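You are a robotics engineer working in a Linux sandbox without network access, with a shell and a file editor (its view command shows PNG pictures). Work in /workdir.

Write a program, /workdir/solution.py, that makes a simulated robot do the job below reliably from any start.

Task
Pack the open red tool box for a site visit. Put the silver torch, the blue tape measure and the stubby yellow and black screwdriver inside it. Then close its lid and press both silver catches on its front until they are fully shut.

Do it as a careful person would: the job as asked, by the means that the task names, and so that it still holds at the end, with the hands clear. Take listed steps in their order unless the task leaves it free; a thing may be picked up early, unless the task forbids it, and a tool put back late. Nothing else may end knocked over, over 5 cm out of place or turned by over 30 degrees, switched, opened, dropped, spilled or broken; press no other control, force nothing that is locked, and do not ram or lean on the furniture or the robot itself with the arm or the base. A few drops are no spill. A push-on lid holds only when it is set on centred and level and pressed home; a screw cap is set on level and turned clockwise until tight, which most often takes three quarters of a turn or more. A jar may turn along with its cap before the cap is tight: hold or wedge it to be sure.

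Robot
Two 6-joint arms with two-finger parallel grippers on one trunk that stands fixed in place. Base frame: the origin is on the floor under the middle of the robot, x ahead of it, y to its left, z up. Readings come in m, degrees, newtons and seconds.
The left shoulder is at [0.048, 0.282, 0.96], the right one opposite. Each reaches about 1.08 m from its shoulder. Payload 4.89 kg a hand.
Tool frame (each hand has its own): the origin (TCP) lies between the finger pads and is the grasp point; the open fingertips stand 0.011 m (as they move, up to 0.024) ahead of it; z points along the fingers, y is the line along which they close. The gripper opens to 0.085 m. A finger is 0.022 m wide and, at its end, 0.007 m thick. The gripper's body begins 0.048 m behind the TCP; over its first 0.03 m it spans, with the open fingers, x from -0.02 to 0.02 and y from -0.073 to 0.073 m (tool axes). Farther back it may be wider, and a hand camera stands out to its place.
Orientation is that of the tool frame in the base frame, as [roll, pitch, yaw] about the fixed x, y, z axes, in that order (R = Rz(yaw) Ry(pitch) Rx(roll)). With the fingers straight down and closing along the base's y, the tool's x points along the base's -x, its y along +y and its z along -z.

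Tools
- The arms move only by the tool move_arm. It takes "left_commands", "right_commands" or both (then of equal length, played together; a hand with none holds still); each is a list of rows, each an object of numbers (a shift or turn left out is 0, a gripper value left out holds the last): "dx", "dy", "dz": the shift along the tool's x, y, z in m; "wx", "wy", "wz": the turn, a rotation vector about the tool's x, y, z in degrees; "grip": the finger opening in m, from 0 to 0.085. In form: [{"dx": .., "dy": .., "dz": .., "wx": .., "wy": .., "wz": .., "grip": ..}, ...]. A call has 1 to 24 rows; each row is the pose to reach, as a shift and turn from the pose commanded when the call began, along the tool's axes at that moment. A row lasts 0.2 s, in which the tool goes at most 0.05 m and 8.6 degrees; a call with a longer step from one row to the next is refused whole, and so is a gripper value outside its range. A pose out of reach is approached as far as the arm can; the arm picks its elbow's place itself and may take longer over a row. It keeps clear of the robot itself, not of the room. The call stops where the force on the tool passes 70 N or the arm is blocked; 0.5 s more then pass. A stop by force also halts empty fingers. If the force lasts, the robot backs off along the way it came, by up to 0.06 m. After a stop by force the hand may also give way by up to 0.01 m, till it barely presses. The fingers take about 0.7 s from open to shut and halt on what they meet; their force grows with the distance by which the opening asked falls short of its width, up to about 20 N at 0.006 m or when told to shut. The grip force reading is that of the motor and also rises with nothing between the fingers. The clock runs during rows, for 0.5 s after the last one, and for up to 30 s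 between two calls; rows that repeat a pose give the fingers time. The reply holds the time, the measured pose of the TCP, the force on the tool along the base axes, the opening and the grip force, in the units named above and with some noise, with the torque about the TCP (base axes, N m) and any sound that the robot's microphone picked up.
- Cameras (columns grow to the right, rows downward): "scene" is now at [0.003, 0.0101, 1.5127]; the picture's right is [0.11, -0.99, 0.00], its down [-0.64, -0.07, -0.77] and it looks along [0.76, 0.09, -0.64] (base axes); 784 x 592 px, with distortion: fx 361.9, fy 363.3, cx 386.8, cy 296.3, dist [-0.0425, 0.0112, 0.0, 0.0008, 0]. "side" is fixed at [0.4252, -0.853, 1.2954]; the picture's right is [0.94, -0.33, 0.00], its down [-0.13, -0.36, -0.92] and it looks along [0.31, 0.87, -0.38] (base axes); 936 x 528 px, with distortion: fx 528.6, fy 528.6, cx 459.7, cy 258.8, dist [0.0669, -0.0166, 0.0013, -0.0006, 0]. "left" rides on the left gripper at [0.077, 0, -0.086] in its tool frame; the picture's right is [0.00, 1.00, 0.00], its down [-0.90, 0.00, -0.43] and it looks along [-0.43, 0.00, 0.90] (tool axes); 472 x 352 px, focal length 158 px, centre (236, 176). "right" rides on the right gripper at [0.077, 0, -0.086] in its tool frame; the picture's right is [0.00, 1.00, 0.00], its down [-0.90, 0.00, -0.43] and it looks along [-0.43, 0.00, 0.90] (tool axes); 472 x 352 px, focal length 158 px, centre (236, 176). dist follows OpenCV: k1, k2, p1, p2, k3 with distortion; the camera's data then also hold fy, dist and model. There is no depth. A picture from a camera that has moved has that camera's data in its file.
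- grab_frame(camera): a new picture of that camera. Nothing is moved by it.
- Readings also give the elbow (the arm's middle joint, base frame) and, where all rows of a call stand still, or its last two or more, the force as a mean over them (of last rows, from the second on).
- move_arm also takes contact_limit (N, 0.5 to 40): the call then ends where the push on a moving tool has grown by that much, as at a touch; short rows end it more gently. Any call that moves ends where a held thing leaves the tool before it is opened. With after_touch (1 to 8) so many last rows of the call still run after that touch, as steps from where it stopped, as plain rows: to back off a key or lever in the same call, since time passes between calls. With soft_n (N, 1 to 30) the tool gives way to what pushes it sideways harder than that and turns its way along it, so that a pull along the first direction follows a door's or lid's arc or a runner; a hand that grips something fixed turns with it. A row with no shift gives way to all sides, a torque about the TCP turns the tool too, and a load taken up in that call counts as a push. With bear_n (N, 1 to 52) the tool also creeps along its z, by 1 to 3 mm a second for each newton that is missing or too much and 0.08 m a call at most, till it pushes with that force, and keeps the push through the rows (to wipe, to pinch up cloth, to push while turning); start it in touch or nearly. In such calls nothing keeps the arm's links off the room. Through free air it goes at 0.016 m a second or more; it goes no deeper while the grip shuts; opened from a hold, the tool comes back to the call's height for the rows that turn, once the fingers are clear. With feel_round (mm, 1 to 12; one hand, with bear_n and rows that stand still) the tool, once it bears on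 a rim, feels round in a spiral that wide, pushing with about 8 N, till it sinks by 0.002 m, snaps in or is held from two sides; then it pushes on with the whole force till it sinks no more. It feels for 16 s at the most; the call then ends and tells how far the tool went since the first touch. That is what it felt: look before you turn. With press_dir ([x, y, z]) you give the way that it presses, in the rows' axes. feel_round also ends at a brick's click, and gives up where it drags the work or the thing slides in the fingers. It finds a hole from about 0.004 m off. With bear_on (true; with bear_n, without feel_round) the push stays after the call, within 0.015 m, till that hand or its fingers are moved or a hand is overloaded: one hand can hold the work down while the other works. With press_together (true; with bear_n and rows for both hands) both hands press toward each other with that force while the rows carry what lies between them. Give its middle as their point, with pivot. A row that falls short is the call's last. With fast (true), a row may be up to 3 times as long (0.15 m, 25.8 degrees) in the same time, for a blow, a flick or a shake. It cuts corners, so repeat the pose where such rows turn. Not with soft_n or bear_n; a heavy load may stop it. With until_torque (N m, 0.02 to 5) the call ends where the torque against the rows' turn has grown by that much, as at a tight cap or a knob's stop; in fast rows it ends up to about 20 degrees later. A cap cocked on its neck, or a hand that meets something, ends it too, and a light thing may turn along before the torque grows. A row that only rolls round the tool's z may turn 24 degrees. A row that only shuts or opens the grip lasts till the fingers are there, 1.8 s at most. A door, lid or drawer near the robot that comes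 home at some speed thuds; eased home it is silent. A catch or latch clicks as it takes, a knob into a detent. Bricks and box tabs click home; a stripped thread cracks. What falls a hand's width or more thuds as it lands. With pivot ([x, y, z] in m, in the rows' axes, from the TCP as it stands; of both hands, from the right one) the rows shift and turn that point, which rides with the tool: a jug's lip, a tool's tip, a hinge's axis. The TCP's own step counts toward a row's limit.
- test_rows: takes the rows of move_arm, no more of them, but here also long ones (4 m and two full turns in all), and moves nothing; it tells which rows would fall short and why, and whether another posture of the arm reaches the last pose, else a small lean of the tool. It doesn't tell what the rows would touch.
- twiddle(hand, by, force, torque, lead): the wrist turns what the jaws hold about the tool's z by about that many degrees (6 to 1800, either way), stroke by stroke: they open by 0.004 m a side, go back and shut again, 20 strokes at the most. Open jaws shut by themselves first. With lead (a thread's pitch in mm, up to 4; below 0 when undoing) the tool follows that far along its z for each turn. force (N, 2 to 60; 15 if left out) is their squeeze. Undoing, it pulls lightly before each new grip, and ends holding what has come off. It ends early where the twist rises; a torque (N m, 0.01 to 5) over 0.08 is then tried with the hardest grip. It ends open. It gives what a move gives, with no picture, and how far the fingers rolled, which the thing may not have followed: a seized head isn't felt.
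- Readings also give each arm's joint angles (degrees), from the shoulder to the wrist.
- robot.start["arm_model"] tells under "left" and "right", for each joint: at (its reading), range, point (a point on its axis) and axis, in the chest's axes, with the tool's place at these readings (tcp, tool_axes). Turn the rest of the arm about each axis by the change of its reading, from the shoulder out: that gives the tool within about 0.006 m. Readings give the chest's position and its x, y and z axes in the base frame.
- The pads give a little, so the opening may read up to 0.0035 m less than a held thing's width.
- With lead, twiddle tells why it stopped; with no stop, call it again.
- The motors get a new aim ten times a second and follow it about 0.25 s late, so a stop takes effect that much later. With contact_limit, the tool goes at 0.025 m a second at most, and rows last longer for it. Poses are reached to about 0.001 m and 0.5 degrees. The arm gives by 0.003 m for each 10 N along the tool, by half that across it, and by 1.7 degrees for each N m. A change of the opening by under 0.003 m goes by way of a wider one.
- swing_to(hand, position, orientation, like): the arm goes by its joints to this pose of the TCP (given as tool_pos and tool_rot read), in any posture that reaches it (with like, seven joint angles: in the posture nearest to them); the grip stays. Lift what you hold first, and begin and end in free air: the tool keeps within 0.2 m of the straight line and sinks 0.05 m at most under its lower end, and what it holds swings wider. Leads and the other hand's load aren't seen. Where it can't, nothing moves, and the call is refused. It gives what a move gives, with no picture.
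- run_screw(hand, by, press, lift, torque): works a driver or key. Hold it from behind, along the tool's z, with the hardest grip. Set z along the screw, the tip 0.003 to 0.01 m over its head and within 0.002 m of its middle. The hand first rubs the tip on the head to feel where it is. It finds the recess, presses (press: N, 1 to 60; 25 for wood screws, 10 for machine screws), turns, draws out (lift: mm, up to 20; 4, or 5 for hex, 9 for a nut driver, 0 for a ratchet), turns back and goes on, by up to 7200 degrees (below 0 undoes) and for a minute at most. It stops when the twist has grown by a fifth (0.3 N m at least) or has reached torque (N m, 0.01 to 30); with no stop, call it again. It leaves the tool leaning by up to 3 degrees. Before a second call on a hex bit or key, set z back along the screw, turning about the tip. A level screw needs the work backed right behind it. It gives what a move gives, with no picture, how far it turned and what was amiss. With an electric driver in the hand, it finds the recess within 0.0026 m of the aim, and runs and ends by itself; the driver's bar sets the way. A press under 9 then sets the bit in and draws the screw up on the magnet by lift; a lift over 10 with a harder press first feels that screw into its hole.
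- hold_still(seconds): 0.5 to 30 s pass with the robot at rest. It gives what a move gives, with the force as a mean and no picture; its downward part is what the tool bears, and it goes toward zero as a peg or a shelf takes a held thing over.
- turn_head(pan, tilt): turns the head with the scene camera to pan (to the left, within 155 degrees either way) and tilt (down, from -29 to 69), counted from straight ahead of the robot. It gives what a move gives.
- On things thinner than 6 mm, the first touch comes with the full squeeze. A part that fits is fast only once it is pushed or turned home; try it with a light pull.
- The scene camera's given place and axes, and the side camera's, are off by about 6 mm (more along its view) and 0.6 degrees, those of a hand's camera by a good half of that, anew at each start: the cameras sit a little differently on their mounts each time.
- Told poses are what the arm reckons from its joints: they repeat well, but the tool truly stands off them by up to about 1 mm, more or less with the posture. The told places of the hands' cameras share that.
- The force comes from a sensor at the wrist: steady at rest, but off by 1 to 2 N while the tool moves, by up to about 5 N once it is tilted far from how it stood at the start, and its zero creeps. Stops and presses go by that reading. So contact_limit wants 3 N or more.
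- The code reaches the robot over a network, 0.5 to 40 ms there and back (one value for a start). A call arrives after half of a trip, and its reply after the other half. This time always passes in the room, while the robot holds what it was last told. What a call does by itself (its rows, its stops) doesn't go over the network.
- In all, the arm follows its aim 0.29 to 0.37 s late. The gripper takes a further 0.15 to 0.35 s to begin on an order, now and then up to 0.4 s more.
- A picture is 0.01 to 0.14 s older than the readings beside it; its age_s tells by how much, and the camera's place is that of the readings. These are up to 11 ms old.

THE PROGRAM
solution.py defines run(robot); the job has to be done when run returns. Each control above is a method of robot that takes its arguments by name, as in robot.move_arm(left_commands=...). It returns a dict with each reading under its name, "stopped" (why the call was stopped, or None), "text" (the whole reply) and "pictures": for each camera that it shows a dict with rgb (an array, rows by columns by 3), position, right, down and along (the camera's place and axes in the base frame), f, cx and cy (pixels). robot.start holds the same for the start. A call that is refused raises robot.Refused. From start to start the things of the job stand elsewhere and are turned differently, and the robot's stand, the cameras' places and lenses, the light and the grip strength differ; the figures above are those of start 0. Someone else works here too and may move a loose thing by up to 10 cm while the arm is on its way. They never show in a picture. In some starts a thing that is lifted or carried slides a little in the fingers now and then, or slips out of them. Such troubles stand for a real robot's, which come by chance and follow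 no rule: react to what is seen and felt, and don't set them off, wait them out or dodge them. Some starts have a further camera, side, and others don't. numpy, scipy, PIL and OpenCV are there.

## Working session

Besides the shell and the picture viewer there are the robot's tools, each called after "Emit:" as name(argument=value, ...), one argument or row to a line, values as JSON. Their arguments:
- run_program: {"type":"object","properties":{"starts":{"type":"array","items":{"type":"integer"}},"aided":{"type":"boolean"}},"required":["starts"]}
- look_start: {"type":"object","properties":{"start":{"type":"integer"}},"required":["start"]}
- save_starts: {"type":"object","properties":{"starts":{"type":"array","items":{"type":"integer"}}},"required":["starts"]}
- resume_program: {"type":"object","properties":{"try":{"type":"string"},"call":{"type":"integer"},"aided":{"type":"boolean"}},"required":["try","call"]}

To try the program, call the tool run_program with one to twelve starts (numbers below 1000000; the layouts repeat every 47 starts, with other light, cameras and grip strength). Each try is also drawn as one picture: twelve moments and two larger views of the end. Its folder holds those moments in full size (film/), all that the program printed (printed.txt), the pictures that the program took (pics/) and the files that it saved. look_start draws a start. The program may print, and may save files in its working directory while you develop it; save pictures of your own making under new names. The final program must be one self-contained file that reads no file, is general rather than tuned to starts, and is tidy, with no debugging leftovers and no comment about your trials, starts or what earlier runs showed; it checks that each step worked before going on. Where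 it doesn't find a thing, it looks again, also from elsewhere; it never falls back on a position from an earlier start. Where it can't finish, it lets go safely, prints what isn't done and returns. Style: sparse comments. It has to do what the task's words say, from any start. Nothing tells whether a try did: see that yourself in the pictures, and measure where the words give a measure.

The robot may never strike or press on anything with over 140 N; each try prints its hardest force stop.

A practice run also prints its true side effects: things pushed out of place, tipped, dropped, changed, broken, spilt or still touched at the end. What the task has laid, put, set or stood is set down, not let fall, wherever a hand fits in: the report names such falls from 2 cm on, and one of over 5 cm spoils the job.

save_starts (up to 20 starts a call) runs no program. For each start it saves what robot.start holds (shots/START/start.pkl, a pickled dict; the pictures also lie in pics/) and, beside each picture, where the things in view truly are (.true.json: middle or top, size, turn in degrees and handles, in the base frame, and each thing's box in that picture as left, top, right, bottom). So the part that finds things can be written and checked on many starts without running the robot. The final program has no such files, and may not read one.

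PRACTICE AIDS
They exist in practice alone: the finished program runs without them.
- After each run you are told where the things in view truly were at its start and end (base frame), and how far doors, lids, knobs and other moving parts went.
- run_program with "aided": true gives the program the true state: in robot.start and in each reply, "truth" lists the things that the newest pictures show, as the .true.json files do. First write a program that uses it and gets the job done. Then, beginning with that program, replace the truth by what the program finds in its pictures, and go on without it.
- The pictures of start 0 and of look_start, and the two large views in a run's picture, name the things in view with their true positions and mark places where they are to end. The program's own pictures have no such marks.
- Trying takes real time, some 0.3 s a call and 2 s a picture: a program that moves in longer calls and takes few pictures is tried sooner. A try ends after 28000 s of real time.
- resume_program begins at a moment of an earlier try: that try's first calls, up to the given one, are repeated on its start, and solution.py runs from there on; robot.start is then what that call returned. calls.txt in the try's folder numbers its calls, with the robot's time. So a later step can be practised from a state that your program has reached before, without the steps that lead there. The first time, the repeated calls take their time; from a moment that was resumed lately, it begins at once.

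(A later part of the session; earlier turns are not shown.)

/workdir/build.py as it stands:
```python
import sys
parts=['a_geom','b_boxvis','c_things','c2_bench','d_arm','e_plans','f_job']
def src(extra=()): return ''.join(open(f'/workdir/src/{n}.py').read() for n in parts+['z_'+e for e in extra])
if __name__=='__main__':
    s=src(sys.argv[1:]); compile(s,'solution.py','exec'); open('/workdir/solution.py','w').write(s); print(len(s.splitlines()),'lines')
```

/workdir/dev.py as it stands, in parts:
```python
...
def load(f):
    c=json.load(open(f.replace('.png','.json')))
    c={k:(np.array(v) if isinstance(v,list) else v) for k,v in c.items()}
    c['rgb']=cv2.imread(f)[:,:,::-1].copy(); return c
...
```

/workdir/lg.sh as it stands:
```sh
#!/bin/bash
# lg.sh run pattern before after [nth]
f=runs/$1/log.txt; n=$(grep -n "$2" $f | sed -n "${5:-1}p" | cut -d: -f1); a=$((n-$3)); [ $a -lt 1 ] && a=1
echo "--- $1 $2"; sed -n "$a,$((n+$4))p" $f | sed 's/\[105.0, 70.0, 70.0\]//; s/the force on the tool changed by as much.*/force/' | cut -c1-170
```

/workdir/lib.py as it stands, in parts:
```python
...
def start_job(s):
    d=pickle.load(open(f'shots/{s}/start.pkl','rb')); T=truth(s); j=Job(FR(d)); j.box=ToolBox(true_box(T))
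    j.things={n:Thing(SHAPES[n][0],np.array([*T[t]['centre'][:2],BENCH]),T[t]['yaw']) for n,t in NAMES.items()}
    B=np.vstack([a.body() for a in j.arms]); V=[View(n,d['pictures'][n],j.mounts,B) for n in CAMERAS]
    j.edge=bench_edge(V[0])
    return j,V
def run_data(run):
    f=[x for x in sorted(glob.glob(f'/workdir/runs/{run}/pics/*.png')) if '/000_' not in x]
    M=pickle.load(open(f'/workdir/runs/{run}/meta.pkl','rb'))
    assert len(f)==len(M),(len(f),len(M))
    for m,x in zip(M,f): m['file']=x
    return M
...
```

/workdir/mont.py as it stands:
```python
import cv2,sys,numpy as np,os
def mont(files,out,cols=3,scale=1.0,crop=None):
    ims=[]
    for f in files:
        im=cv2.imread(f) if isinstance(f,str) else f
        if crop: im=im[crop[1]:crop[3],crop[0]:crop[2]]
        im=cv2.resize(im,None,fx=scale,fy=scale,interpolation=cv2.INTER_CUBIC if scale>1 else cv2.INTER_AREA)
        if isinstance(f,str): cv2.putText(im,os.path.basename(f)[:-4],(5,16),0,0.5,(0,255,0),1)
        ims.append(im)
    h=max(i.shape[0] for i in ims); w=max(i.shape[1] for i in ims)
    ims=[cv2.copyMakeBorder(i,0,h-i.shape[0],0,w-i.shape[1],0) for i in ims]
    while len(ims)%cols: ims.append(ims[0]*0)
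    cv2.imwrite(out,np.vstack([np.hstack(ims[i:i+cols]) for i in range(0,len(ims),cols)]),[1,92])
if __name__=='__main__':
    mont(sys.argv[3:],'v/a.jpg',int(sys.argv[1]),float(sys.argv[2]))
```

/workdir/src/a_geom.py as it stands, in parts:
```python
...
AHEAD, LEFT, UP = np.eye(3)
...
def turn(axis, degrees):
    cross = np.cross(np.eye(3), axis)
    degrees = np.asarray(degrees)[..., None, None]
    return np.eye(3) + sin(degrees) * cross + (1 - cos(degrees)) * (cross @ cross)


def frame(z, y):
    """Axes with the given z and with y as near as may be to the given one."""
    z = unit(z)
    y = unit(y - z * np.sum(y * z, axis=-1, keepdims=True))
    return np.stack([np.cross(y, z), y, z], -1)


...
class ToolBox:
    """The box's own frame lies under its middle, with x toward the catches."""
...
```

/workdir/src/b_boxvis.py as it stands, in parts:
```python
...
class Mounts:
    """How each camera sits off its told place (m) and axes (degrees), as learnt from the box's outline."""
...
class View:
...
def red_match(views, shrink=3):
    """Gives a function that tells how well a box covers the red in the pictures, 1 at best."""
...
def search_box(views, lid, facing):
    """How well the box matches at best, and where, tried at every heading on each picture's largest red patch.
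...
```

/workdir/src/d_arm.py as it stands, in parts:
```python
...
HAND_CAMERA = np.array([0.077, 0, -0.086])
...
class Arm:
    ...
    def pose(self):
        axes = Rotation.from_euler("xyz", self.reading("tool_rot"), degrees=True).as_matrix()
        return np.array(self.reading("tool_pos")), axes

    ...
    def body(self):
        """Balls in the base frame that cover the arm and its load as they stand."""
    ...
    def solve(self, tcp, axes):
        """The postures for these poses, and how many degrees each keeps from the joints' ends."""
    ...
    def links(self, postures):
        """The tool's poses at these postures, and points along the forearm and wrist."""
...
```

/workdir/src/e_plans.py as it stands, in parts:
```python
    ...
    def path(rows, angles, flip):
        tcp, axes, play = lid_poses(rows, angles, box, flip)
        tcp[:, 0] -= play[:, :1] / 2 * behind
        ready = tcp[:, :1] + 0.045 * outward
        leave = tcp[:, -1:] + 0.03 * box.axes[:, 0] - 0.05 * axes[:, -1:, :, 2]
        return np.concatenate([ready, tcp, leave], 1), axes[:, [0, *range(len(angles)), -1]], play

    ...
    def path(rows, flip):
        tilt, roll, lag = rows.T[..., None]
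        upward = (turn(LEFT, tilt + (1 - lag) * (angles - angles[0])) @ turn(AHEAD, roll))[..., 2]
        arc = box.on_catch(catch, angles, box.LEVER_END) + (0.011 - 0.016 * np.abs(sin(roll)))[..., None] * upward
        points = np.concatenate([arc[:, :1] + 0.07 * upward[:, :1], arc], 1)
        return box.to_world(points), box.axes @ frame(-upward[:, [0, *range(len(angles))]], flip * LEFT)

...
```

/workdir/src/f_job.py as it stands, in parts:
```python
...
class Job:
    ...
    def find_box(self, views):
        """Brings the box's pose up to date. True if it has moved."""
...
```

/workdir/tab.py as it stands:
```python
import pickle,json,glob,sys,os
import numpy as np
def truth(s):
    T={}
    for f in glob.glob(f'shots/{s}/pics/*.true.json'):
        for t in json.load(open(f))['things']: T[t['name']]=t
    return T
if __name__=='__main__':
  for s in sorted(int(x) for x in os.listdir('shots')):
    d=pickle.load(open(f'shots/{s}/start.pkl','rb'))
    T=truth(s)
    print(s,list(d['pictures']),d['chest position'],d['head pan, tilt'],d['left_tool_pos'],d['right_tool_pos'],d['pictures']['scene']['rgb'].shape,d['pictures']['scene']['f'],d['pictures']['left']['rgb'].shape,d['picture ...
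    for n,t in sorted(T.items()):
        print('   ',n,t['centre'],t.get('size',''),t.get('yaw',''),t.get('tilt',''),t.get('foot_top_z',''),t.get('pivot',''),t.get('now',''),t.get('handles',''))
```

```bash
cd /workdir && python3 -c "
import build; print(build.src()==open('solution.py').read())" && ls runs/022_start1001 && head -c 1500 runs/022_start1001/calls.txt; echo; ls runs/022_start997/pics | tr '\n' ' ' | head -c 1500
```

```text
True
calls.txt
film
film.png
pics
printed.txt
solution.py
1 2.8 s move_arm
2 5.2 s move_arm
3 5.3 s grab_frame
4 5.3 s grab_frame
5 5.4 s grab_frame
6 11.4 s move_arm
7 11.5 s grab_frame
8 12.8 s move_arm
9 12.8 s grab_frame
10 14.1 s move_arm
11 14.1 s grab_frame
12 14.1 s grab_frame
13 22.6 s move_arm
14 25.1 s move_arm
15 25.2 s grab_frame
16 29.6 s move_arm
17 31.6 s move_arm
18 33.2 s move_arm
19 38.1 s move_arm
20 38.2 s grab_frame
21 38.2 s grab_frame
22 44.7 s move_arm
23 47.7 s move_arm
24 49.8 s move_arm
25 51.9 s move_arm
26 51.9 s grab_frame
27 57.5 s move_arm
28 59.4 s move_arm
29 59.5 s grab_frame
30 60.8 s move_arm
31 60.8 s grab_frame
32 62.1 s move_arm
33 62.1 s grab_frame
34 62.1 s grab_frame
35 70.0 s move_arm
36 75.5 s move_arm
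37 76.6 s move_arm
38 76.6 s grab_frame
39 80.9 s move_arm
40 82.8 s move_arm
41 84.5 s move_arm
42 87.6 s move_arm
43 88.9 s move_arm
44 91.0 s move_arm
45 93.2 s move_arm
46 93.2 s grab_frame
47 94.5 s move_arm
48 94.5 s grab_frame
49 95.8 s move_arm
50 95.8 s grab_frame
51 95.8 s grab_frame
52 102.3 s move_arm
53 102.3 s grab_frame
54 103.7 s move_arm
55 103.7 s grab_frame
56 105.0 s move_arm
57 105.0 s grab_frame
58 105.0 s grab_frame
59 113.2 s move_arm
60 118.5 s move_arm
61 118.5 s grab_frame
62 123.0 s move_arm
63 124.9 s move_arm
64 126.6 s move_arm
65 127.4 s move_arm
66 130.9 s move_arm
67 134.1 s move_arm
68 134.1 s grab_frame
69 135.4 s move_arm
70 135.4 s grab_frame
71 136.7 s move_arm
72 136.7 s grab_frame
73 136.8 s grab_frame
74 146.4 s move_arm
75 151.3 s move_arm
76 151.
000_left.json 000_left.png 000_right.json 000_right.png 000_scene.json 000_scene.png 000_side.json 000_side.png 003_scene.json 003_scene.png 004_left.json 004_left.png 005_right.json 005_right.png 008_right.json 008_right.png 010_right.json 010_right.png 012_right.json 012_right.png 013_scene.json 013_scene.png 017_right.json 017_right.png 025_scene.json 025_scene.png 026_right.json 026_right.png 033_right.json 033_right.png 037_right.json 037_right.png 039_right.json 039_right.png 041_right.json 041_right.png 042_scene.json 042_scene.png 048_right.json 048_right.png 056_scene.json 056_scene.png 057_right.json 057_right.png 064_right.json 064_right.png 068_left.json 068_left.png 070_left.json 070_left.png 072_left.json 072_left.png 073_scene.json 073_scene.png 076_scene.json 076_scene.png 077_left.json 077_left.png 078_right.json 078_right.png 082_left.json 082_left.png 091_left.json 091_left.png 093_left.json 093_left.png 095_left.json 095_left.png 096_scene.json 096_scene.png 098_left.json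 098_left.png 100_left.json 100_left.png 102_left.json 102_left.png 103_scene.json 103_scene.png 107_left.json 107_left.png 113_scene.json 113_scene.png 114_left.json 114_left.png 120_left.json 120_left.png 123_left.json 123_left.png 125_left.json 125_left.png 127_left.json 127_left.png 128_scene.json 128_scene.png 131_scene.json 131_scene.png 132_left.json 132_left.png 141_scene.json 141_scene.png 142_left.json 142_left.png 143_right.json 143_right.png 146_left.json 146_left.png 148_left.
```

View /workdir/runs/022_start1001/film.png

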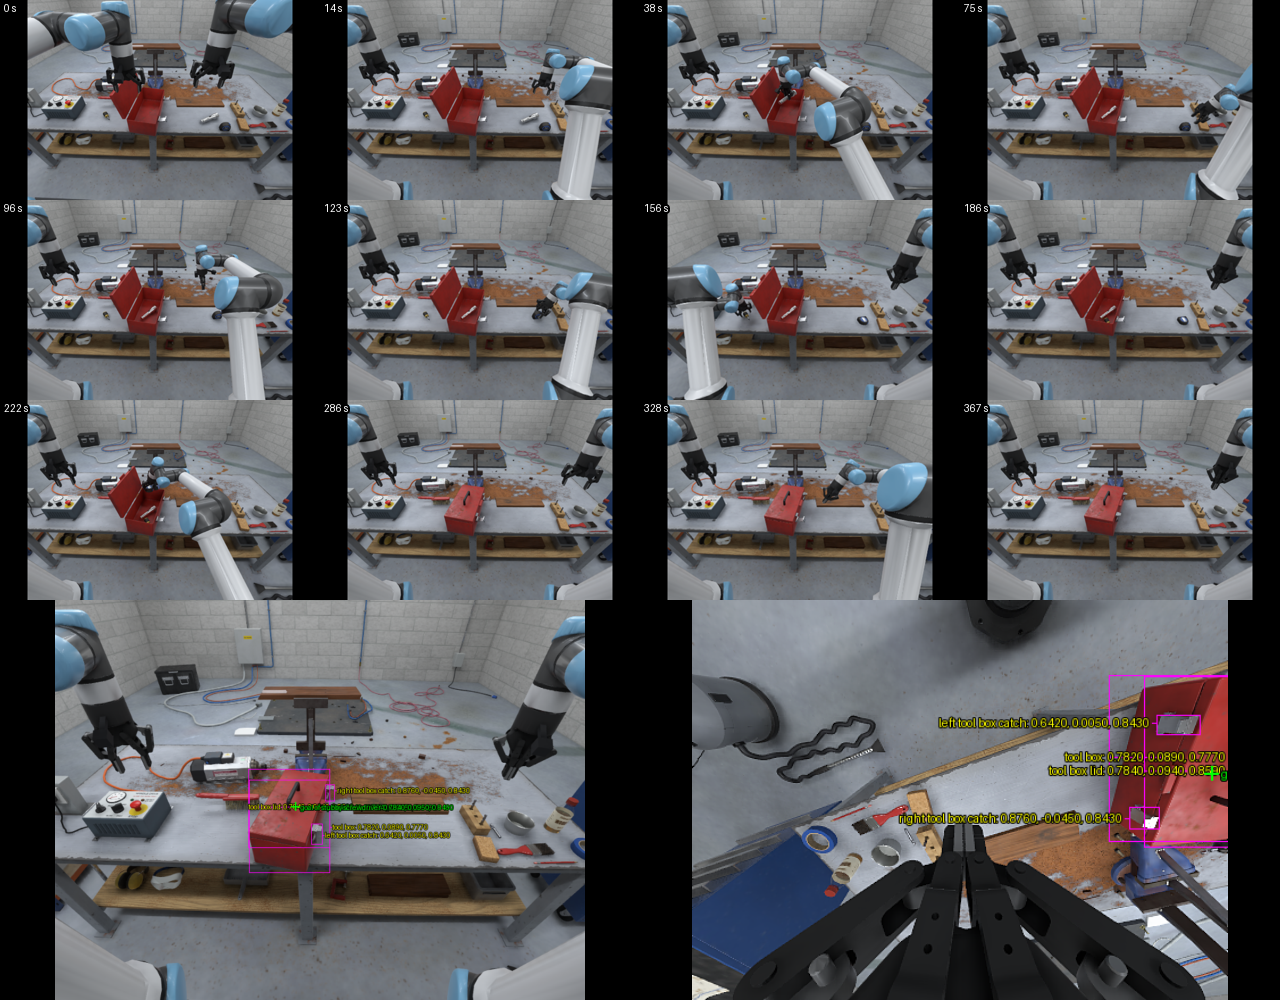

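```bash
cd /workdir && cp solution.py old/solution_clean_022.py && python3 build.py dev
```

```text
1541 lines
```

Emit:
run_program(
  starts=[1001,997,1017],
  aided=true,
)

```text
start 1001: the program ran to its end; ended at 317 s after 150 calls; force stops 0; side effects: none; picture: runs/023_start1001/film.png
truly, at the start (base frame, m): torch middle [0.736, -0.402, 0.732], turned -66.0 degrees; tool box middle [0.78, 0.081, 0.777], turned -9.0 degrees; tape measure middle [0.642, -0.492, 0.743], turned -92.0 degrees; stubby screwdriver middle [0.744, 0.425, 0.726], turned -139.0 degrees; tool box lid middle [0.805, 0.23, 0.942], turned to 105.0 degrees (shut 0.0, open 105.0); left tool box catch middle [0.639, -0.033, 0.812], turned to 70.0 degrees (shut 0.0, open 70.0); right tool box catch middle [0.876, -0.073, 0.812], turned to 70.0 degrees (shut 0.0, open 70.0)
truly, at the end (base frame, m): torch middle [0.789, 0.09, 0.736], turned 179.0 degrees; tool box middle [0.78, 0.081, 0.777], turned -9.0 degrees; tape measure middle [0.923, 0.075, 0.747], turned -136.0 degrees; stubby screwdriver middle [0.658, 0.153, 0.73], turned 125.0 degrees; tool box lid middle [0.781, 0.087, 0.859], turned to -0.0 degrees (shut 0.0, open 105.0); left tool box catch middle [0.643, -0.009, 0.843], turned to 0.0 degrees (shut 0.0, open 70.0); right tool box catch middle [0.88, -0.048, 0.843], turned to 0.0 degrees (shut 0.0, open 70.0)
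truly, parts that move: tool box lid turns from 0 (shut) to 105 (open) degrees: 105 at the start, -0 to 105 on the way, -0 at the end; left tool box catch turns from 0 (shut) to 70 (open) degrees: 70 at the start, -0 to 70 on the way, 0 at the end; right tool box catch turns from 0 (shut) to 70 (open) degrees: 70 at the start, -0 to 70 on the way, 0 at the end; vice handle turns from 0 (shut) to -360 (open) degrees: -0.7 at the start, -0.7 to -0.7 on the way, -0.7 at the end; sliding vice jaw slides from -78 (shut) to 32 (open) mm: 0 at the start, 0 to 0 on the way, 0 at the end; spindle collet turns from 0 (shut) to 360 (open) degrees: 0 at the start, 0 to 0 on the way, 0 at the end; emergency stop button slides from 0 (shut) to 8 (open) mm: 0 at the start, 0 to 0 on the way, 0 at the end; speed dial turns from 0 (shut) to 260 (open) degrees: 0 at the start, 0 to 0 on the way, 0 at the end
the fingers met something above the torch
Done.

start 997: the program ran to its end; ended at 288 s after 130 calls; force stops 0; side effects: none; picture: runs/023_start997/film.png
truly, at the start (base frame, m): torch middle [0.796, -0.434, 0.732], turned 83.0 degrees; tool box middle [0.723, 0.023, 0.777], turned 97.0 degrees; tape measure middle [0.671, -0.508, 0.743], turned 26.0 degrees; stubby screwdriver middle [0.756, 0.601, 0.726], turned -172.0 degrees; tool box lid middle [0.573, 0.004, 0.942], turned to 105.0 degrees (shut 0.0, open 105.0); left tool box catch middle [0.873, -0.079, 0.812], turned to 70.0 degrees (shut 0.0, open 70.0); right tool box catch middle [0.843, 0.159, 0.812], turned to 70.0 degrees (shut 0.0, open 70.0)
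truly, at the end (base frame, m): torch middle [0.711, 0.021, 0.736], turned 135.0 degrees; tool box middle [0.722, 0.023, 0.777], turned 97.0 degrees; tape measure middle [0.729, -0.102, 0.747], turned 144.0 degrees; stubby screwdriver middle [0.708, 0.14, 0.73], turned 69.0 degrees; tool box lid middle [0.716, 0.022, 0.859], turned to -0.0 degrees (shut 0.0, open 105.0); left tool box catch middle [0.848, -0.082, 0.843], turned to 0.0 degrees (shut 0.0, open 70.0); right tool box catch middle [0.816, 0.156, 0.843], turned to 0.0 degrees (shut 0.0, open 70.0)
truly, parts that move: tool box lid turns from 0 (shut) to 105 (open) degrees: 105 at the start, -0 to 105 on the way, -0 at the end; left tool box catch turns from 0 (shut) to 70 (open) degrees: 70 at the start, -0 to 70 on the way, 0 at the end; right tool box catch turns from 0 (shut) to 70 (open) degrees: 70 at the start, -0 to 70 on the way, 0 at the end; vice handle turns from 0 (shut) to -360 (open) degrees: -0.7 at the start, -0.7 to -0.7 on the way, -0.7 at the end; sliding vice jaw slides from -78 (shut) to 32 (open) mm: 0 at the start, 0 to 0 on the way, 0 at the end; emergency stop button slides from 0 (shut) to 8 (open) mm: 0 at the start, 0 to 0 on the way, 0 at the end; speed dial turns from 0 (shut) to 260 (open) degrees: 0 at the start, 0 to 0 on the way, 0 at the end; run switch turns from 0 (shut) to 70 (open) degrees: 0 at the start, 0 to 0 on the way, 0 at the end
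Done.

start 1017: the program ran to its end; ended at 321 s after 154 calls; force stops 0; side effects: none; picture: runs/023_start1017/film.png
truly, at the start (base frame, m): torch middle [0.69, -0.289, 0.732], turned 68.0 degrees; tool box middle [0.731, 0.08, 0.777], turned -104.0 degrees; tape measure middle [0.797, -0.327, 0.743], turned -176.0 degrees; stubby screwdriver middle [0.707, 0.528, 0.726], turned 99.0 degrees; tool box lid middle [0.878, 0.043, 0.942], turned to 105.0 degrees (shut 0.0, open 105.0); left tool box catch middle [0.628, 0.229, 0.812], turned to 70.0 degrees (shut 0.0, open 70.0); right tool box catch middle [0.57, -0.004, 0.812], turned to 70.0 degrees (shut 0.0, open 70.0)
truly, at the end (base frame, m): torch middle [0.739, 0.082, 0.736], turned -75.0 degrees; tool box middle [0.732, 0.079, 0.777], turned -104.0 degrees; tape measure middle [0.698, -0.05, 0.747], turned 99.0 degrees; stubby screwdriver middle [0.796, 0.201, 0.73], turned 32.0 degrees; tool box lid middle [0.738, 0.078, 0.859], turned to -0.0 degrees (shut 0.0, open 105.0); left tool box catch middle [0.653, 0.223, 0.843], turned to 0.0 degrees (shut 0.0, open 70.0); right tool box catch middle [0.595, -0.01, 0.843], turned to 0.0 degrees (shut 0.0, open 70.0)
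truly, parts that move: tool box lid turns from 0 (shut) to 105 (open) degrees: 105 at the start, -0 to 105 on the way, -0 at the end; left tool box catch turns from 0 (shut) to 70 (open) degrees: 70 at the start, 0 to 70 on the way, 0 at the end; right tool box catch turns from 0 (shut) to 70 (open) degrees: 70 at the start, 0 to 70 on the way, 0 at the end; vice handle turns from 0 (shut) to -360 (open) degrees: -0.7 at the start, -0.7 to -0.7 on the way, -0.7 at the end; sliding vice jaw slides from -78 (shut) to 32 (open) mm: 0 at the start, 0 to 0 on the way, 0 at the end; emergency stop button slides from 0 (shut) to 8 (open) mm: 0 at the start, 0 to 0 on the way, 0 at the end; speed dial turns from 0 (shut) to 260 (open) degrees: 0 at the start, 0 to 0 on the way, 0 at the end; run switch turns from 0 (shut) to 70 (open) degrees: 0 at the start, 0 to 0 on the way, 0 at the end
the grip missed the screwdriver
Done.
```

```bash
cd /workdir && python3 build.py && python3 sumlog.py 023; ./lg.sh 023_start997 "grip missed" 7 14; ./lg.sh 023_start1017 "grip missed" 7 14; ./lg.sh 023_start1001 "== shut_catch" 0 70 | grep -v "plan_\|route"
```

```text
1480 lines
023_start1001 boxerr 3 [2, 2, 2, 2] tr0 tr0 tr4 tr3 li0 pr0 pi0 pr0 pr0 pi0 pr0 ['the fingers met something above the torch']
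023_start1017 boxerr 3 [3, 2, 3, 3] tr1 tr0 tr1 tr0 li1 pr0 pi0 pr0 pr0 pi0 pr0 ['the grip missed the screwdriver']
023_start997 boxerr 3 [1, 1, 1, 2] tr2 tr1 tr7* li1 pr2 pi0 pr2 pr3 pi1 pr4 []
--- 023_start997 grip missed
0 route 2 [20. -5. 90.  0.  0.  0.]
2   mv l 11   t 3 [ 531.  450. 1175.] gap 85.2 0.0 F [0.0, -0.6, 0.0]   
2 route 2 [-20.  -5.  90.   0.   0.   0.]
3   mv r 7   t 5 [ 532. -450. 1176.] gap 85.2 0.1 F [0.0, 0.0, -0.2]   
6 box ['s', 'l', 'r'] [712.3  21.6   7.6] 105 err [-3.7 -0.5  0.4] moved True pic 3
7 find torch ['s', 'l', 'r'] pic 3 [(0.51, 0.04, [801.0, -434.0], 442), (0.34, 0.04, [925.0, 704.0], 40)] ([0.796, -0.434, 0.732], 83.0, 0)
7 find torch ['s'] pic 3 [(0.54, 0.04, [802.0, -432.0], 249), (0.38, 0.04, [786.0, -517.0], 88)] ([0.796, -0.434, 0.732], 83.0, 0)
8 find tape measure ['s', 'l', 'r'] pic 3 [(0.43, 0.067, [668.0, -510.0], 27), (0.34, 0.036, [665.0, -500.0], 21)] ([0.671, -0.508, 0.743], 26.0, 1)
9 find tape measure ['s'] pic 3 [(0.5, 0.067, [646.0, -522.0], -27), (0.4, 0.036, [666.0, -500.0], 27)] ([0.671, -0.508, 0.743], 26.0, 1)
10 find screwdriver ['s', 'l', 'r'] pic 3 [(0.58, 0.033, [750.0, 598.0], 190), (0.58, 0.033, [749.0, 597.0], 192)] ([0.756, 0.601, 0.726], -172.0, 0)
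10 find screwdriver ['s'] pic 3 [(0.66, 0.033, [749.0, 596.0], 192), (0.66, 0.033, [748.0, 595.0], 192)] ([0.756, 0.601, 0.726], -172.0, 0)
10 == seek torch
10 look [ 800.5 -434.   710. ]
10 plan_vantage left 16.4
--- 023_start1017 grip missed
146 route 2 [ 26.8  34.   95.8   2.8 -14.  111.5]
149   mv l 15   t 125 [707. 532. 822.] gap 63.2 0.2 F [0.4, -0.2, 0.0]   
150 find screwdriver ['l'] pic 24 [(0.77, 0.033, [708.0, 524.0], 99)] ([0.707, 0.528, 0.726], 99.0, 0)
154   mv l 18 6  t 129 [712. 511. 740.] gap 63.2 0.1 F [-0.3, 0.5, -0.9]   
156   mv l 3  0.0 t 131 [712. 511. 739.] gap 0.0 28.9 F [-0.5, 0.9, -0.5]   
158   mv l 3  0.063 t 133 [712. 511. 739.] gap 63.6 0.0 F [-0.7, 0.8, -0.9]   
159   mv l 3   t 135 [706. 531. 823.] gap 63.6 0.1 F [0.2, 0.1, -1.0]   
159 TROUBLE the grip missed the screwdriver
159 == seek screwdriver
159 look [710.5 530.9 710. ]
159 plan_vantage left 7.1
159 plan_vantage right 15.4
159 route 2 [ 10.4  22.3  95.6  -5.   11.7 112.5]
161   mv l 6   t 137 [693. 450. 942.] gap 63.6 0.1 F [0.0, -0.3, -0.6]   
163   mv l 3  0.085 t 139 [693. 450. 942.] gap 85.3 0.1 F [-0.6, -1.1, -0.7]   
165   mv l 3   t 140 [733. 486. 953.] gap 85.3 0.1 F [-0.2, -0.2, -0.8]   
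166   mv l 3   t 141 [671. 498. 952.] gap 85.3 0.0 F [0.0, -0.8, -0.3]   
168 box ['l', 'l', 'l', 's'] [738.2  75.4 166.2] 105 err [ 0.2 -2.6  0.2] moved False pic 28
171 find torch ['l', 'l', 'l'] pic 28 [(0.27, 0.04, [918.0, 743.0], 75), (0.2, 0.04, [902.0, 672.0], 45)] ([0.738, 0.082, 0.736], -75.0, 0)
171 find tape measure ['l', 'l', 'l'] pic 28 [] ([0.697, -0.05, 0.747], 99.0, 1)
171 find screwdriver ['l', 'l', 'l'] pic 28 [(0.67, 0.033, [761.0, 458.0], 100), (0.67, 0.033, [761.0, 458.0], 460)] ([0.762, 0.459, 0.726], 101.0, 0)
171 seen {'screwdriver'} clutter 5443
--- 023_start1001 == shut_catch
282 == shut_catch 0.12 0
282 look [ 872.3 -101.7  740. ]
286   mv r 14   t 236 [ 896. -264.  924.] gap 48.2 0.1 F [-1.6, -0.7, -0.5] [-0.0, 70.0, 70.0]  
288   mv r 3  0.085 t 238 [ 896. -264.  924.] gap 85.3 0.1 F [-1.3, -0.6, -0.4] [-0.0, 70.0, 70.0]  
290   mv r 3   t 239 [ 908. -220.  954.] gap 85.3 0.1 F [-0.7, -1.5, -1.5] [-0.0, 70.0, 70.0]  
292   mv r 3   t 240 [ 848. -242.  943.] gap 85.3 0.1 F [-1.2, -0.3, -1.2] [-0.0, 70.0, 70.0]  
294 box ['r', 'r', 'r', 's'] [782.5  87.3 260.5] 0 err [ 1.5 -0.9 -0. ] moved False pic 49
296 seen set() clutter 8789
310   mv r 3  0.0 t 252 [ 849. -242.  943.] gap 0.0 24.2 F [-1.4, -0.4, -0.6] [-0.0, 70.0, 70.0]  
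314   mv r 20   t 256 [ 865. -148.  848.] gap 0.0 24.0 F [-2.2, -0.7, -0.6] [-0.0, 70.0, 70.0]  
317 box ['s', 'r'] [782.7  88.2 260.6] 0 err [ 1.7 -0.   0.1] moved False pic 51
322   mv r 24 5  t 262 [ 872. -106.  800.] gap 0.0 24.4 F [-2.0, -0.3, -1.7] [-0.0, 70.0, 66.0]  
326   mv r 12 5  t 265 [874. -94. 841.] gap 0.0 23.9 F [-2.1, -1.0, -1.1] [-0.0, 70.0, 21.7]  
331   mv r 24 6  t 270 [877. -77. 843.] gap 0.0 20.0 F [-1.4, -2.5, -1.1] [-0.0, 70.0, -0.0] click stopped in row 23 (right hand): force
333   mv r 6   t 272 [ 865. -148.  888.] gap 0.0 23.5 F [-1.6, -0.4, -1.3] [-0.0, 70.0, 0.0]  
333 == shut_catch -0.12 0
333 look [636.7 -60.  740. ]
336   mv r 13   t 276 [ 536. -141.  952.] gap 0.0 23.9 F [-1.0, -0.2, 0.0] [-0.0, 70.0, 0.0]  
338   mv r 3  0.085 t 278 [ 536. -141.  952.] gap 85.3 0.0 F [-1.1, -0.3, 0.2] [-0.0, 70.0, 0.0]  
340   mv r 3   t 279 [ 568. -185.  943.] gap 85.3 0.1 F [-1.1, 0.4, -0.3] [-0.0, 70.0, 0.0]  
341   mv r 3   t 281 [ 586. -131.  972.] gap 85.3 0.0 F [-1.2, -0.7, -0.3] [-0.0, 70.0, 0.0]  
343 box ['r', 'r', 'r', 's'] [783.4  88.  260.6] 0 err [ 2.4 -0.2  0. ] moved False pic 55
345 seen set() clutter 8787
354   mv r 3  0.0 t 289 [ 586. -131.  972.] gap 0.0 24.0 F [-1.2, 0.1, -0.4] [-0.0, 70.0, 0.0]  
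359   mv r 24   t 294 [ 618. -110.  907.] gap 0.0 24.3 F [-1.5, -0.6, 0.1] [-0.0, 70.0, 0.0]  
361   mv r 12   t 297 [ 630. -107.  849.] gap 0.0 24.2 F [-1.6, -0.8, -0.2] [-0.0, 70.0, 0.0]  
364 box ['s', 'r'] [783.4  88.3 260.6] 0 err [2.4 0.1 0.1] moved False pic 57
368   mv r 24 5  t 303 [637. -66. 796.] gap 0.0 24.3 F [-2.7, -0.8, -0.9] [-0.0, 69.4, 0.0]  
373   mv r 13 5  t 306 [639. -55. 840.] gap 0.0 24.2 F [-2.4, -1.5, -1.8] [-0.0, 22.5, 0.0]  
379   mv r 24 6  t 312 [641. -37. 844.] gap 0.0 20.2 F [-1.6, -1.8, -0.5] [-0.0, -0.0, 0.0] click stopped in row 23 (right hand): force
381   mv r 6   t 313 [ 629. -108.  888.] gap 0.0 24.4 F [-1.7, -0.4, -1.6] [-0.0, 0.0, 0.0]  
385   mv r 16   t 317 [ 531. -448. 1176.] gap 0.0 24.2 F [0.2, 0.1, 0.4] [-0.0, 0.0, 0.0]  
```

```bash
cd /workdir && export OMP_NUM_THREADS=1 && cat > twhen.py <<'E'
import sys,glob,cv2,numpy as np
from lib import *
prev=None
for f in sorted(glob.glob(f'runs/{sys.argv[1]}/pics/*_scene.png'))[-8:]:
    v=View('scene',load(f),Mounts())
    r=max((search_box([v],lid,float(sys.argv[2])) for lid in (0,105)),key=lambda r:r[0])
    print(f[-13:],round(r[0],2),r[1].lid,r[1].pose*(1e3,1e3,1))
E
python3 twhen.py 022_start1001 260; tail -48 runs/022_start1001/calls.txt | tr '\n' ';'; ls runs/022_start1001/film; ls runs/022_start1001/pics/*.png | tail -16 | xargs -n1 basename | tr '\n' ' '
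```

```text
131_scene.png 0.85 105 [811.82 103.74 259.  ]
148_scene.png 0.65 105 [806.47 100.05 260.  ]
151_scene.png 0.86 105 [802.45 101.1  259.  ]
161_scene.png 0.8 0 [801.79  99.76 260.  ]
170_scene.png 0.84 0 [801.85  99.61 260.  ]
174_scene.png 0.82 0 [801.93  99.63 260.  ]
188_scene.png 0.83 0 [801.61  99.85 260.  ]
191_scene.png 0.84 0 [801.43  99.69 260.  ]
121 250.4 s grab_frame;122 250.4 s grab_frame;123 257.2 s move_arm;124 260.4 s move_arm;125 260.4 s grab_frame;126 260.5 s grab_frame;127 263.1 s move_arm;128 264.8 s move_arm;129 270.3 s move_arm;130 274.2 s move_arm;131 278.9 s move_arm;132 281.2 s move_arm;133 286.5 s move_arm;134 286.5 s grab_frame;135 286.5 s grab_frame;136 286.6 s grab_frame;137 290.3 s move_arm;138 290.4 s grab_frame;139 291.7 s move_arm;140 291.7 s grab_frame;141 293.0 s move_arm;142 293.0 s grab_frame;143 293.0 s grab_frame;144 304.0 s move_arm;145 308.5 s move_arm;146 308.5 s grab_frame;147 308.6 s grab_frame;148 314.2 s move_arm;149 317.5 s move_arm;150 322.4 s move_arm;151 324.1 s move_arm;152 328.1 s move_arm;153 330.2 s move_arm;154 330.2 s grab_frame;155 331.6 s move_arm;156 331.6 s grab_frame;157 332.9 s move_arm;158 332.9 s grab_frame;159 332.9 s grab_frame;160 343.8 s move_arm;161 347.6 s move_arm;162 347.6 s grab_frame;163 347.6 s grab_frame;164 353.2 s move_arm;165 356.4 s move_arm;166 361.4 s move_arm;167 363.3 s move_arm;168 367.2 s move_arm;00_0s.png
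01_14s.png
02_38s.png
03_75s.png
04_96s.png
05_123s.png
06_156s.png
07_186s.png
08_222s.png
09_286s.png
10_328s.png
11_367s.png
152_left.png 161_scene.png 162_left.png 163_right.png 165_right.png 167_right.png 169_right.png 170_scene.png 174_scene.png 175_right.png 183_right.png 185_right.png 187_right.png 188_scene.png 191_scene.png 192_right.png 
```

```bash
cd /workdir && cat > solution.py <<'E'
def run(robot):
    s=robot.start
    print({k:s.get(k) for k in ('clock','right_tool_pos','right_tool_rot','right_ft_force','stopped','heard')})
E
```

```text
(no output)
```

Emit:
resume_program(
  try="022_start1001",
  call=166,
  aided=true,
)

```text
start 1001: the program ran to its end; ended at 361 s after 0 calls; force stops 0; side effects: tool box catch left is still touched; picture: runs/024_start1001/film.png
truly, at the start (base frame, m): torch middle [0.736, -0.402, 0.732], turned -66.0 degrees; tool box middle [0.78, 0.081, 0.777], turned -9.0 degrees; tape measure middle [0.642, -0.492, 0.743], turned -92.0 degrees; stubby screwdriver middle [0.744, 0.425, 0.726], turned -139.0 degrees; tool box lid middle [0.805, 0.23, 0.942], turned to 105.0 degrees (shut 0.0, open 105.0); left tool box catch middle [0.639, -0.033, 0.812], turned to 70.0 degrees (shut 0.0, open 70.0); right tool box catch middle [0.876, -0.073, 0.812], turned to 70.0 degrees (shut 0.0, open 70.0)
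truly, at the end (base frame, m): torch middle [0.784, 0.093, 0.736], turned -44.0 degrees; tool box middle [0.782, 0.089, 0.777], turned -12.0 degrees; tape measure middle [0.911, 0.095, 0.73], turned -67.0 degrees; stubby screwdriver middle [0.678, 0.082, 0.73], turned -148.0 degrees; tool box lid middle [0.784, 0.094, 0.859], turned to -0.0 degrees (shut 0.0, open 105.0); left tool box catch middle [0.642, 0.005, 0.843], turned to -0.0 degrees (shut 0.0, open 70.0); right tool box catch middle [0.876, -0.045, 0.843], turned to 0.0 degrees (shut 0.0, open 70.0); vice handle middle [1.003, 0.035, 0.772], turned to -0.8 degrees (shut 0.0, open -360.0)
truly, parts that move: tool box lid turns from 0 (shut) to 105 (open) degrees: 105 at the start, -0 to 105 on the way, -0 at the end; left tool box catch turns from 0 (shut) to 70 (open) degrees: 70 at the start, -0 to 70 on the way, -0 at the end; right tool box catch turns from 0 (shut) to 70 (open) degrees: 70 at the start, -0 to 70 on the way, 0 at the end; vice handle turns from 0 (shut) to -360 (open) degrees: -0.7 at the start, -0.8 to -0.7 on the way, -0.8 at the end; sliding vice jaw slides from -78 (shut) to 32 (open) mm: 0 at the start, 0 to 0 on the way, 0 at the end; spindle collet turns from 0 (shut) to 360 (open) degrees: 0 at the start, 0 to 0 on the way, 0 at the end; emergency stop button slides from 0 (shut) to 8 (open) mm: 0 at the start, 0 to 0 on the way, 0 at the end; speed dial turns from 0 (shut) to 260 (open) degrees: 0 at the start, 0 to 0 on the way, 0 at the end
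{'clock': 361.4, 'right_tool_pos': [0.6379, -0.0231, 0.843], 'right_tool_rot': [-179.9, 52.1, -102.2], 'right_ft_force': [-2.5, -1.1, -1.8], 'stopped': "stopped in row 23 (right hand): the force on the tool changed by as much as was asked; the commanded pose now lies on the row's line, as far along as the tool got", 'heard': 'click'}
```

```bash
cd /workdir && python3 build.py && python3 -c "
import cv2,numpy as np
p='runs/022_start1001/pics/'
I=[cv2.imread(p+n+'_right.png') for n in ('183','185','187','192')]
cv2.imwrite('v/t.png',np.vstack([np.hstack(I[:2]),np.hstack(I[2:])]))"
```

```text
1480 lines
```

View /workdir/v/t.png

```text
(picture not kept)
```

```bash
cd /workdir && export OMP_NUM_THREADS=1 && python3 -c "
import build; print(build.src()==open('solution.py').read())"; cat > treplay.py <<'E'
from lib import *
run=sys.argv[1]
F=[x for x in sorted(glob.glob(f'runs/{run}/pics/*.png')) if '/000_' not in x]
cam=lambda f:f.split('_')[-1][:-4]
j,_=start_job(0); j.box=None; j.things={}
def put(arm,f,gap):
    if f is None: tcp,axes,_=arm.links(arm.rest)
    else:
        p=load(f); C=np.column_stack([p[k] for k in ('right','down','along')])
        axes=C@frame((-0.43,0,0.9),(-0.9,0,-0.43)).T; tcp=np.array(p['position'])-axes@HAND_CAMERA
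    po=arm.solve(tcp,axes)[0]
    arm.reply={f'{arm.side}_tool_pos':tcp,f'{arm.side}_tool_rot':Rotation.from_matrix(axes).as_euler('xyz',degrees=True),f'{arm.side}_finger_gap':gap,
      f'{arm.side}_elbow':arm.base+arm.UPPER*(turn(UP,po[0])@turn(LEFT,po[1]))[:,2]}
num=lambda f:int(os.path.basename(f)[:3])
G=[]
for i,f in enumerate(F):
    if cam(f)!='scene': continue
    if i>=3 and num(F[i-1])==num(f)-1 and num(F[i-2])==num(f)-3: G.append(F[i-3:i+1])
    elif i+2<len(F) and num(F[i+2])==num(f)+2 and cam(F[i+1])=='left' and cam(F[i+2])=='right': G.append(F[i:i+3])
    else: G.append(F[i:i+2])
S=[]
for g in G:
    shut=num(g[0])>=int(sys.argv[2])
    for arm in j.arms:
        mine=[f for f in g if cam(f)==arm.side]; put(arm,mine[-1] if mine else None,0.085 if len(g)>2 else 0 if shut else 0.04)
    V=[]
    for f in g:
        for arm in j.arms:
            if cam(f)==arm.side: put(arm,f,arm.gap)
        V.append(View(cam(f),load(f),j.mounts,np.vstack([a.body() for a in j.arms])))
    if shut: j.box=ToolBox(j.box.pose,0)
    b=j.box; sb=search_box(V,b.lid if b else 105,b.pose[2] if b else 0); old=b and red_match(V)(b)
    S.append((g,V,b,j.mounts.error.copy(),j.mounts.trust.copy()))
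    mv=j.find_box(V)
    print([num(f) for f in g],'search',round(sb[0],2),sb[1].pose*(1e3,1e3,1),'old',old and round(old,2),'->',j.box.pose*(1e3,1e3,1),mv,'kept' if j.box is b else '')
E
python3 treplay.py 022_start1001 161
```

```text
True
[4, 5, 6] search 0.87 [791.97  95.73 261.  ] old None -> [782.57  90.25 260.57] True 
[9, 11, 13, 14] search 0.83 [782.39  96.2  260.  ] old 0.77 -> [781.99  90.13 260.32] False 
[25, 26] search 0.87 [788.3   88.34 262.  ] old 0.87 -> [781.49  89.13 260.5 ] False 
[37, 39, 41, 42] search 0.22 [792.95  93.51 262.  ] old 0.21 -> [781.48  89.15 260.49] False 
[59, 61, 63, 64] search 0.94 [784.38  87.57 262.  ] old 0.94 -> [781.96  86.59 260.44] False 
[67, 69, 71, 72] search 0.47 [793.74  90.99 262.  ] old 0.44 -> [782.06  86.63 260.54] False 
[85, 87, 89, 90] search 0.86 [785.78  80.   261.  ] old 0.85 -> [782.84  86.37 260.49] False 
[102, 103] search 0.83 [790.65  89.82 262.  ] old 0.82 -> [781.57  86.38 260.59] False 
[115, 117, 119, 120] search 0.35 [793.14  99.42 258.  ] old 0.27 -> [784.54  94.14 258.03] True 
[131, 132] search 0.87 [786.78  93.48 258.  ] old 0.86 -> [785.69  94.51 258.1 ] False 
[143, 145, 147, 148] search 0.9 [787.77  95.64 259.  ] old 0.9 -> [784.52  94.12 258.02] False 
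[151, 152] search 0.74 [788.51  93.1  260.  ] old 0.72 -> [783.79  93.77 257.99] False 
[161, 162, 163] search 0.85 [792.26  98.93 258.99] old 0.83 -> [784.58  94.99 258.1 ] False 
[165, 167, 169, 170] search 0.89 [783.18 102.11 258.1 ] old 0.87 -> [784.7   94.99 258.17] False 
[174, 175] search 0.85 [786.29 105.18 259.17] old 0.82 -> [785.4   95.76 258.14] False 
[183, 185, 187, 188] search 0.87 [789.28  96.84 260.14] old 0.85 -> [785.31  95.56 258.09] False 
[191, 192] search 0.85 [789.24 102.74 258.09] old 0.82 -> [785.57  95.94 258.13] False 
```

```bash
cd /workdir && sed -n 74,98p runs/022_start1001/calls.txt | tr '\n' ';'; ls runs/022_start1001/pics/*.png | xargs -n1 basename | awk -F_ '$1>90 && $1<121' | tr '\n' ' '; python3 -c "
import cv2,glob,numpy as np
p='runs/022_start1001/pics/'
f=[x for x in sorted(glob.glob(p+'*_left.png')) if 100<int(x[len(p):len(p)+3])<113]
s=cv2.resize(cv2.imread(p+'102_scene.png')[150:450,150:550],(939,704))
cv2.imwrite('v/t.png',np.hstack([s,np.vstack([cv2.imread(x) for x in f[:2]])]))"
```

```text
74 146.4 s move_arm;75 151.3 s move_arm;76 151.3 s grab_frame;77 155.8 s move_arm;78 157.7 s move_arm;79 159.3 s move_arm;80 164.9 s move_arm;81 166.3 s move_arm;82 166.4 s grab_frame;83 166.4 s grab_frame;84 173.0 s move_arm;85 176.1 s move_arm;86 177.8 s move_arm;87 179.8 s move_arm;88 179.9 s grab_frame;89 185.9 s move_arm;90 186.8 s move_arm;91 190.1 s move_arm;92 192.2 s move_arm;93 192.2 s grab_frame;94 193.5 s move_arm;95 193.5 s grab_frame;96 194.8 s move_arm;97 194.8 s grab_frame;98 194.9 s grab_frame;094_left.png 102_scene.png 103_left.png 109_left.png 115_right.png 117_right.png 119_right.png 120_scene.png 
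```

View /workdir/v/t.png

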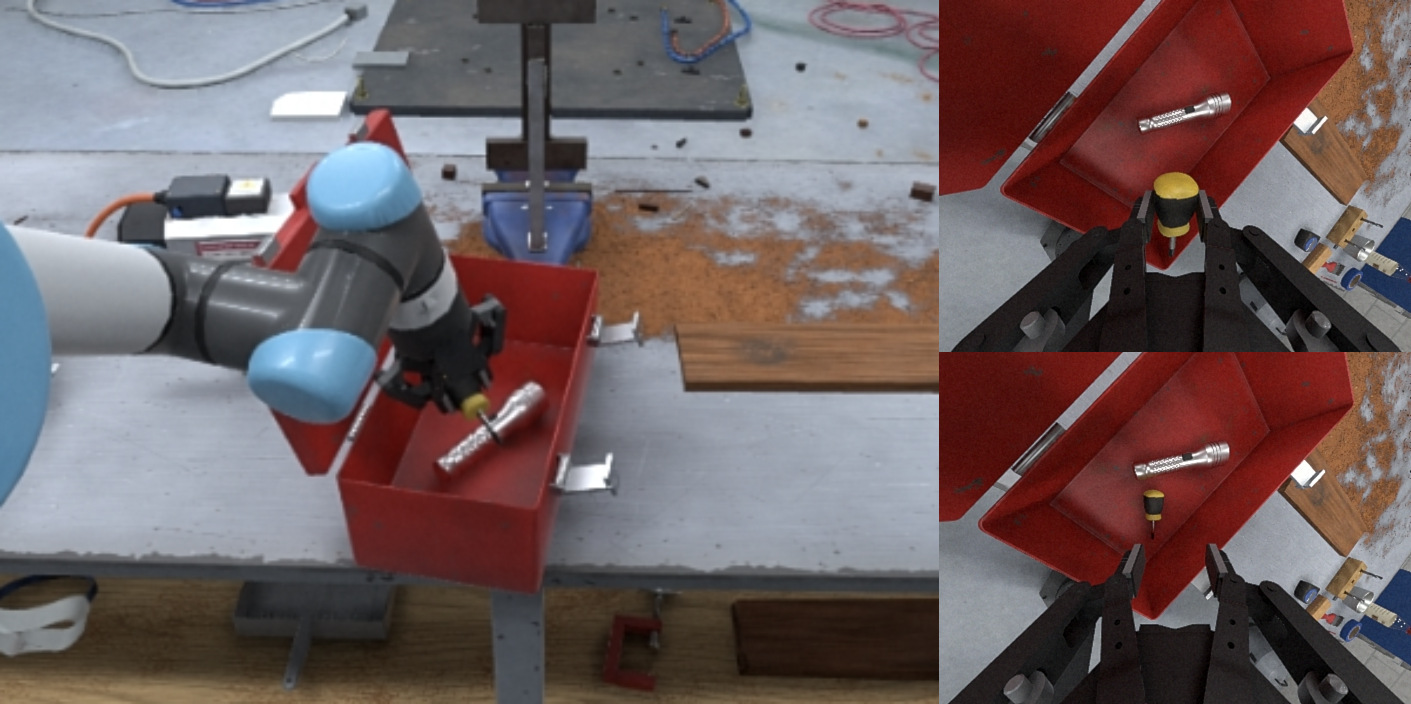

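```bash
cd /workdir && cat > solution.py <<'E'
def run(robot):
    s=robot.start
    print({k:s.get(k) for k in ('clock','left_tool_pos','left_tool_rot','left_ft_force','left_moment','left_joint angles','left_elbow','stopped','heard')})
    for c in ('scene','left','right','side'):
        try: robot.grab_frame(camera=c)
        except robot.Refused: pass
E
```

```text
(no output)
```

Emit:
resume_program(
  try="022_start1001",
  call=85,
  aided=true,
)

```text
start 1001: the program ran to its end; ended at 176 s after 4 calls; force stops 0; side effects: stubby screwdriver is still touched; tool box lid is still touched; picture: runs/025_start1001/film.png
truly, at the start (base frame, m): torch middle [0.736, -0.402, 0.732], turned -66.0 degrees; tool box middle [0.78, 0.081, 0.777], turned -9.0 degrees; tape measure middle [0.642, -0.492, 0.743], turned -92.0 degrees; stubby screwdriver middle [0.744, 0.425, 0.726], turned -139.0 degrees; tool box lid middle [0.805, 0.23, 0.942], turned to 105.0 degrees (shut 0.0, open 105.0); left tool box catch middle [0.639, -0.033, 0.812], turned to 70.0 degrees (shut 0.0, open 70.0); right tool box catch middle [0.876, -0.073, 0.812], turned to 70.0 degrees (shut 0.0, open 70.0)
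truly, at the end (base frame, m): torch middle [0.784, 0.086, 0.736], turned -42.0 degrees; tool box middle [0.782, 0.082, 0.777], turned -10.0 degrees; tape measure middle [0.714, -0.508, 0.726], turned -81.0 degrees; stubby screwdriver middle [0.674, 0.074, 0.731], turned -146.0 degrees; tool box lid middle [0.809, 0.23, 0.942], turned to 104.7 degrees (shut 0.0, open 105.0); left tool box catch middle [0.64, -0.031, 0.812], turned to 70.0 degrees (shut 0.0, open 70.0); right tool box catch middle [0.877, -0.073, 0.812], turned to 70.0 degrees (shut 0.0, open 70.0); vice handle middle [1.003, 0.035, 0.772], turned to -0.8 degrees (shut 0.0, open -360.0); hand brush middle [0.925, 0.41, 0.749], turned -87.0 degrees
truly, parts that move: tool box lid turns from 0 (shut) to 105 (open) degrees: 105 at the start, 104.7 to 105 on the way, 104.7 at the end; left tool box catch turns from 0 (shut) to 70 (open) degrees: 70 at the start, 70 to 70 on the way, 70 at the end; right tool box catch turns from 0 (shut) to 70 (open) degrees: 70 at the start, 70 to 70 on the way, 70 at the end; vice handle turns from 0 (shut) to -360 (open) degrees: -0.7 at the start, -0.8 to -0.7 on the way, -0.8 at the end; sliding vice jaw slides from -78 (shut) to 32 (open) mm: 0 at the start, 0 to 0 on the way, 0 at the end; spindle collet turns from 0 (shut) to 360 (open) degrees: 0 at the start, 0 to 0 on the way, 0 at the end; emergency stop button slides from 0 (shut) to 8 (open) mm: 0 at the start, 0 to 0 on the way, 0 at the end; speed dial turns from 0 (shut) to 260 (open) degrees: 0 at the start, 0 to 0 on the way, 0 at the end
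{'clock': 176.1, 'left_tool_pos': [0.6868, 0.0879, 0.7462], 'left_tool_rot': [160.9, -9.0, 37.1], 'left_ft_force': [-1.1, 0.5, -1.4], 'left_moment': [-0.04, -0.13, 0.01], 'left_joint angles': [15.4, 44.5, 0.0, 101.9, 166.9, 85.3, -128.2], 'left_elbow': [0.3452, 0.3339, 1.263], 'stopped': "stopped in row 13 (left hand): the force on the tool changed by as much as was asked; the commanded pose now lies on the row's line, as far along as the tool got", 'heard': None}
```

```bash
cd /workdir && python3 build.py && ls runs/025_start1001/pics/*.png
```

```text
1480 lines
runs/025_start1001/pics/108_scene.png
runs/025_start1001/pics/109_left.png
runs/025_start1001/pics/110_right.png
runs/025_start1001/pics/111_side.png
```

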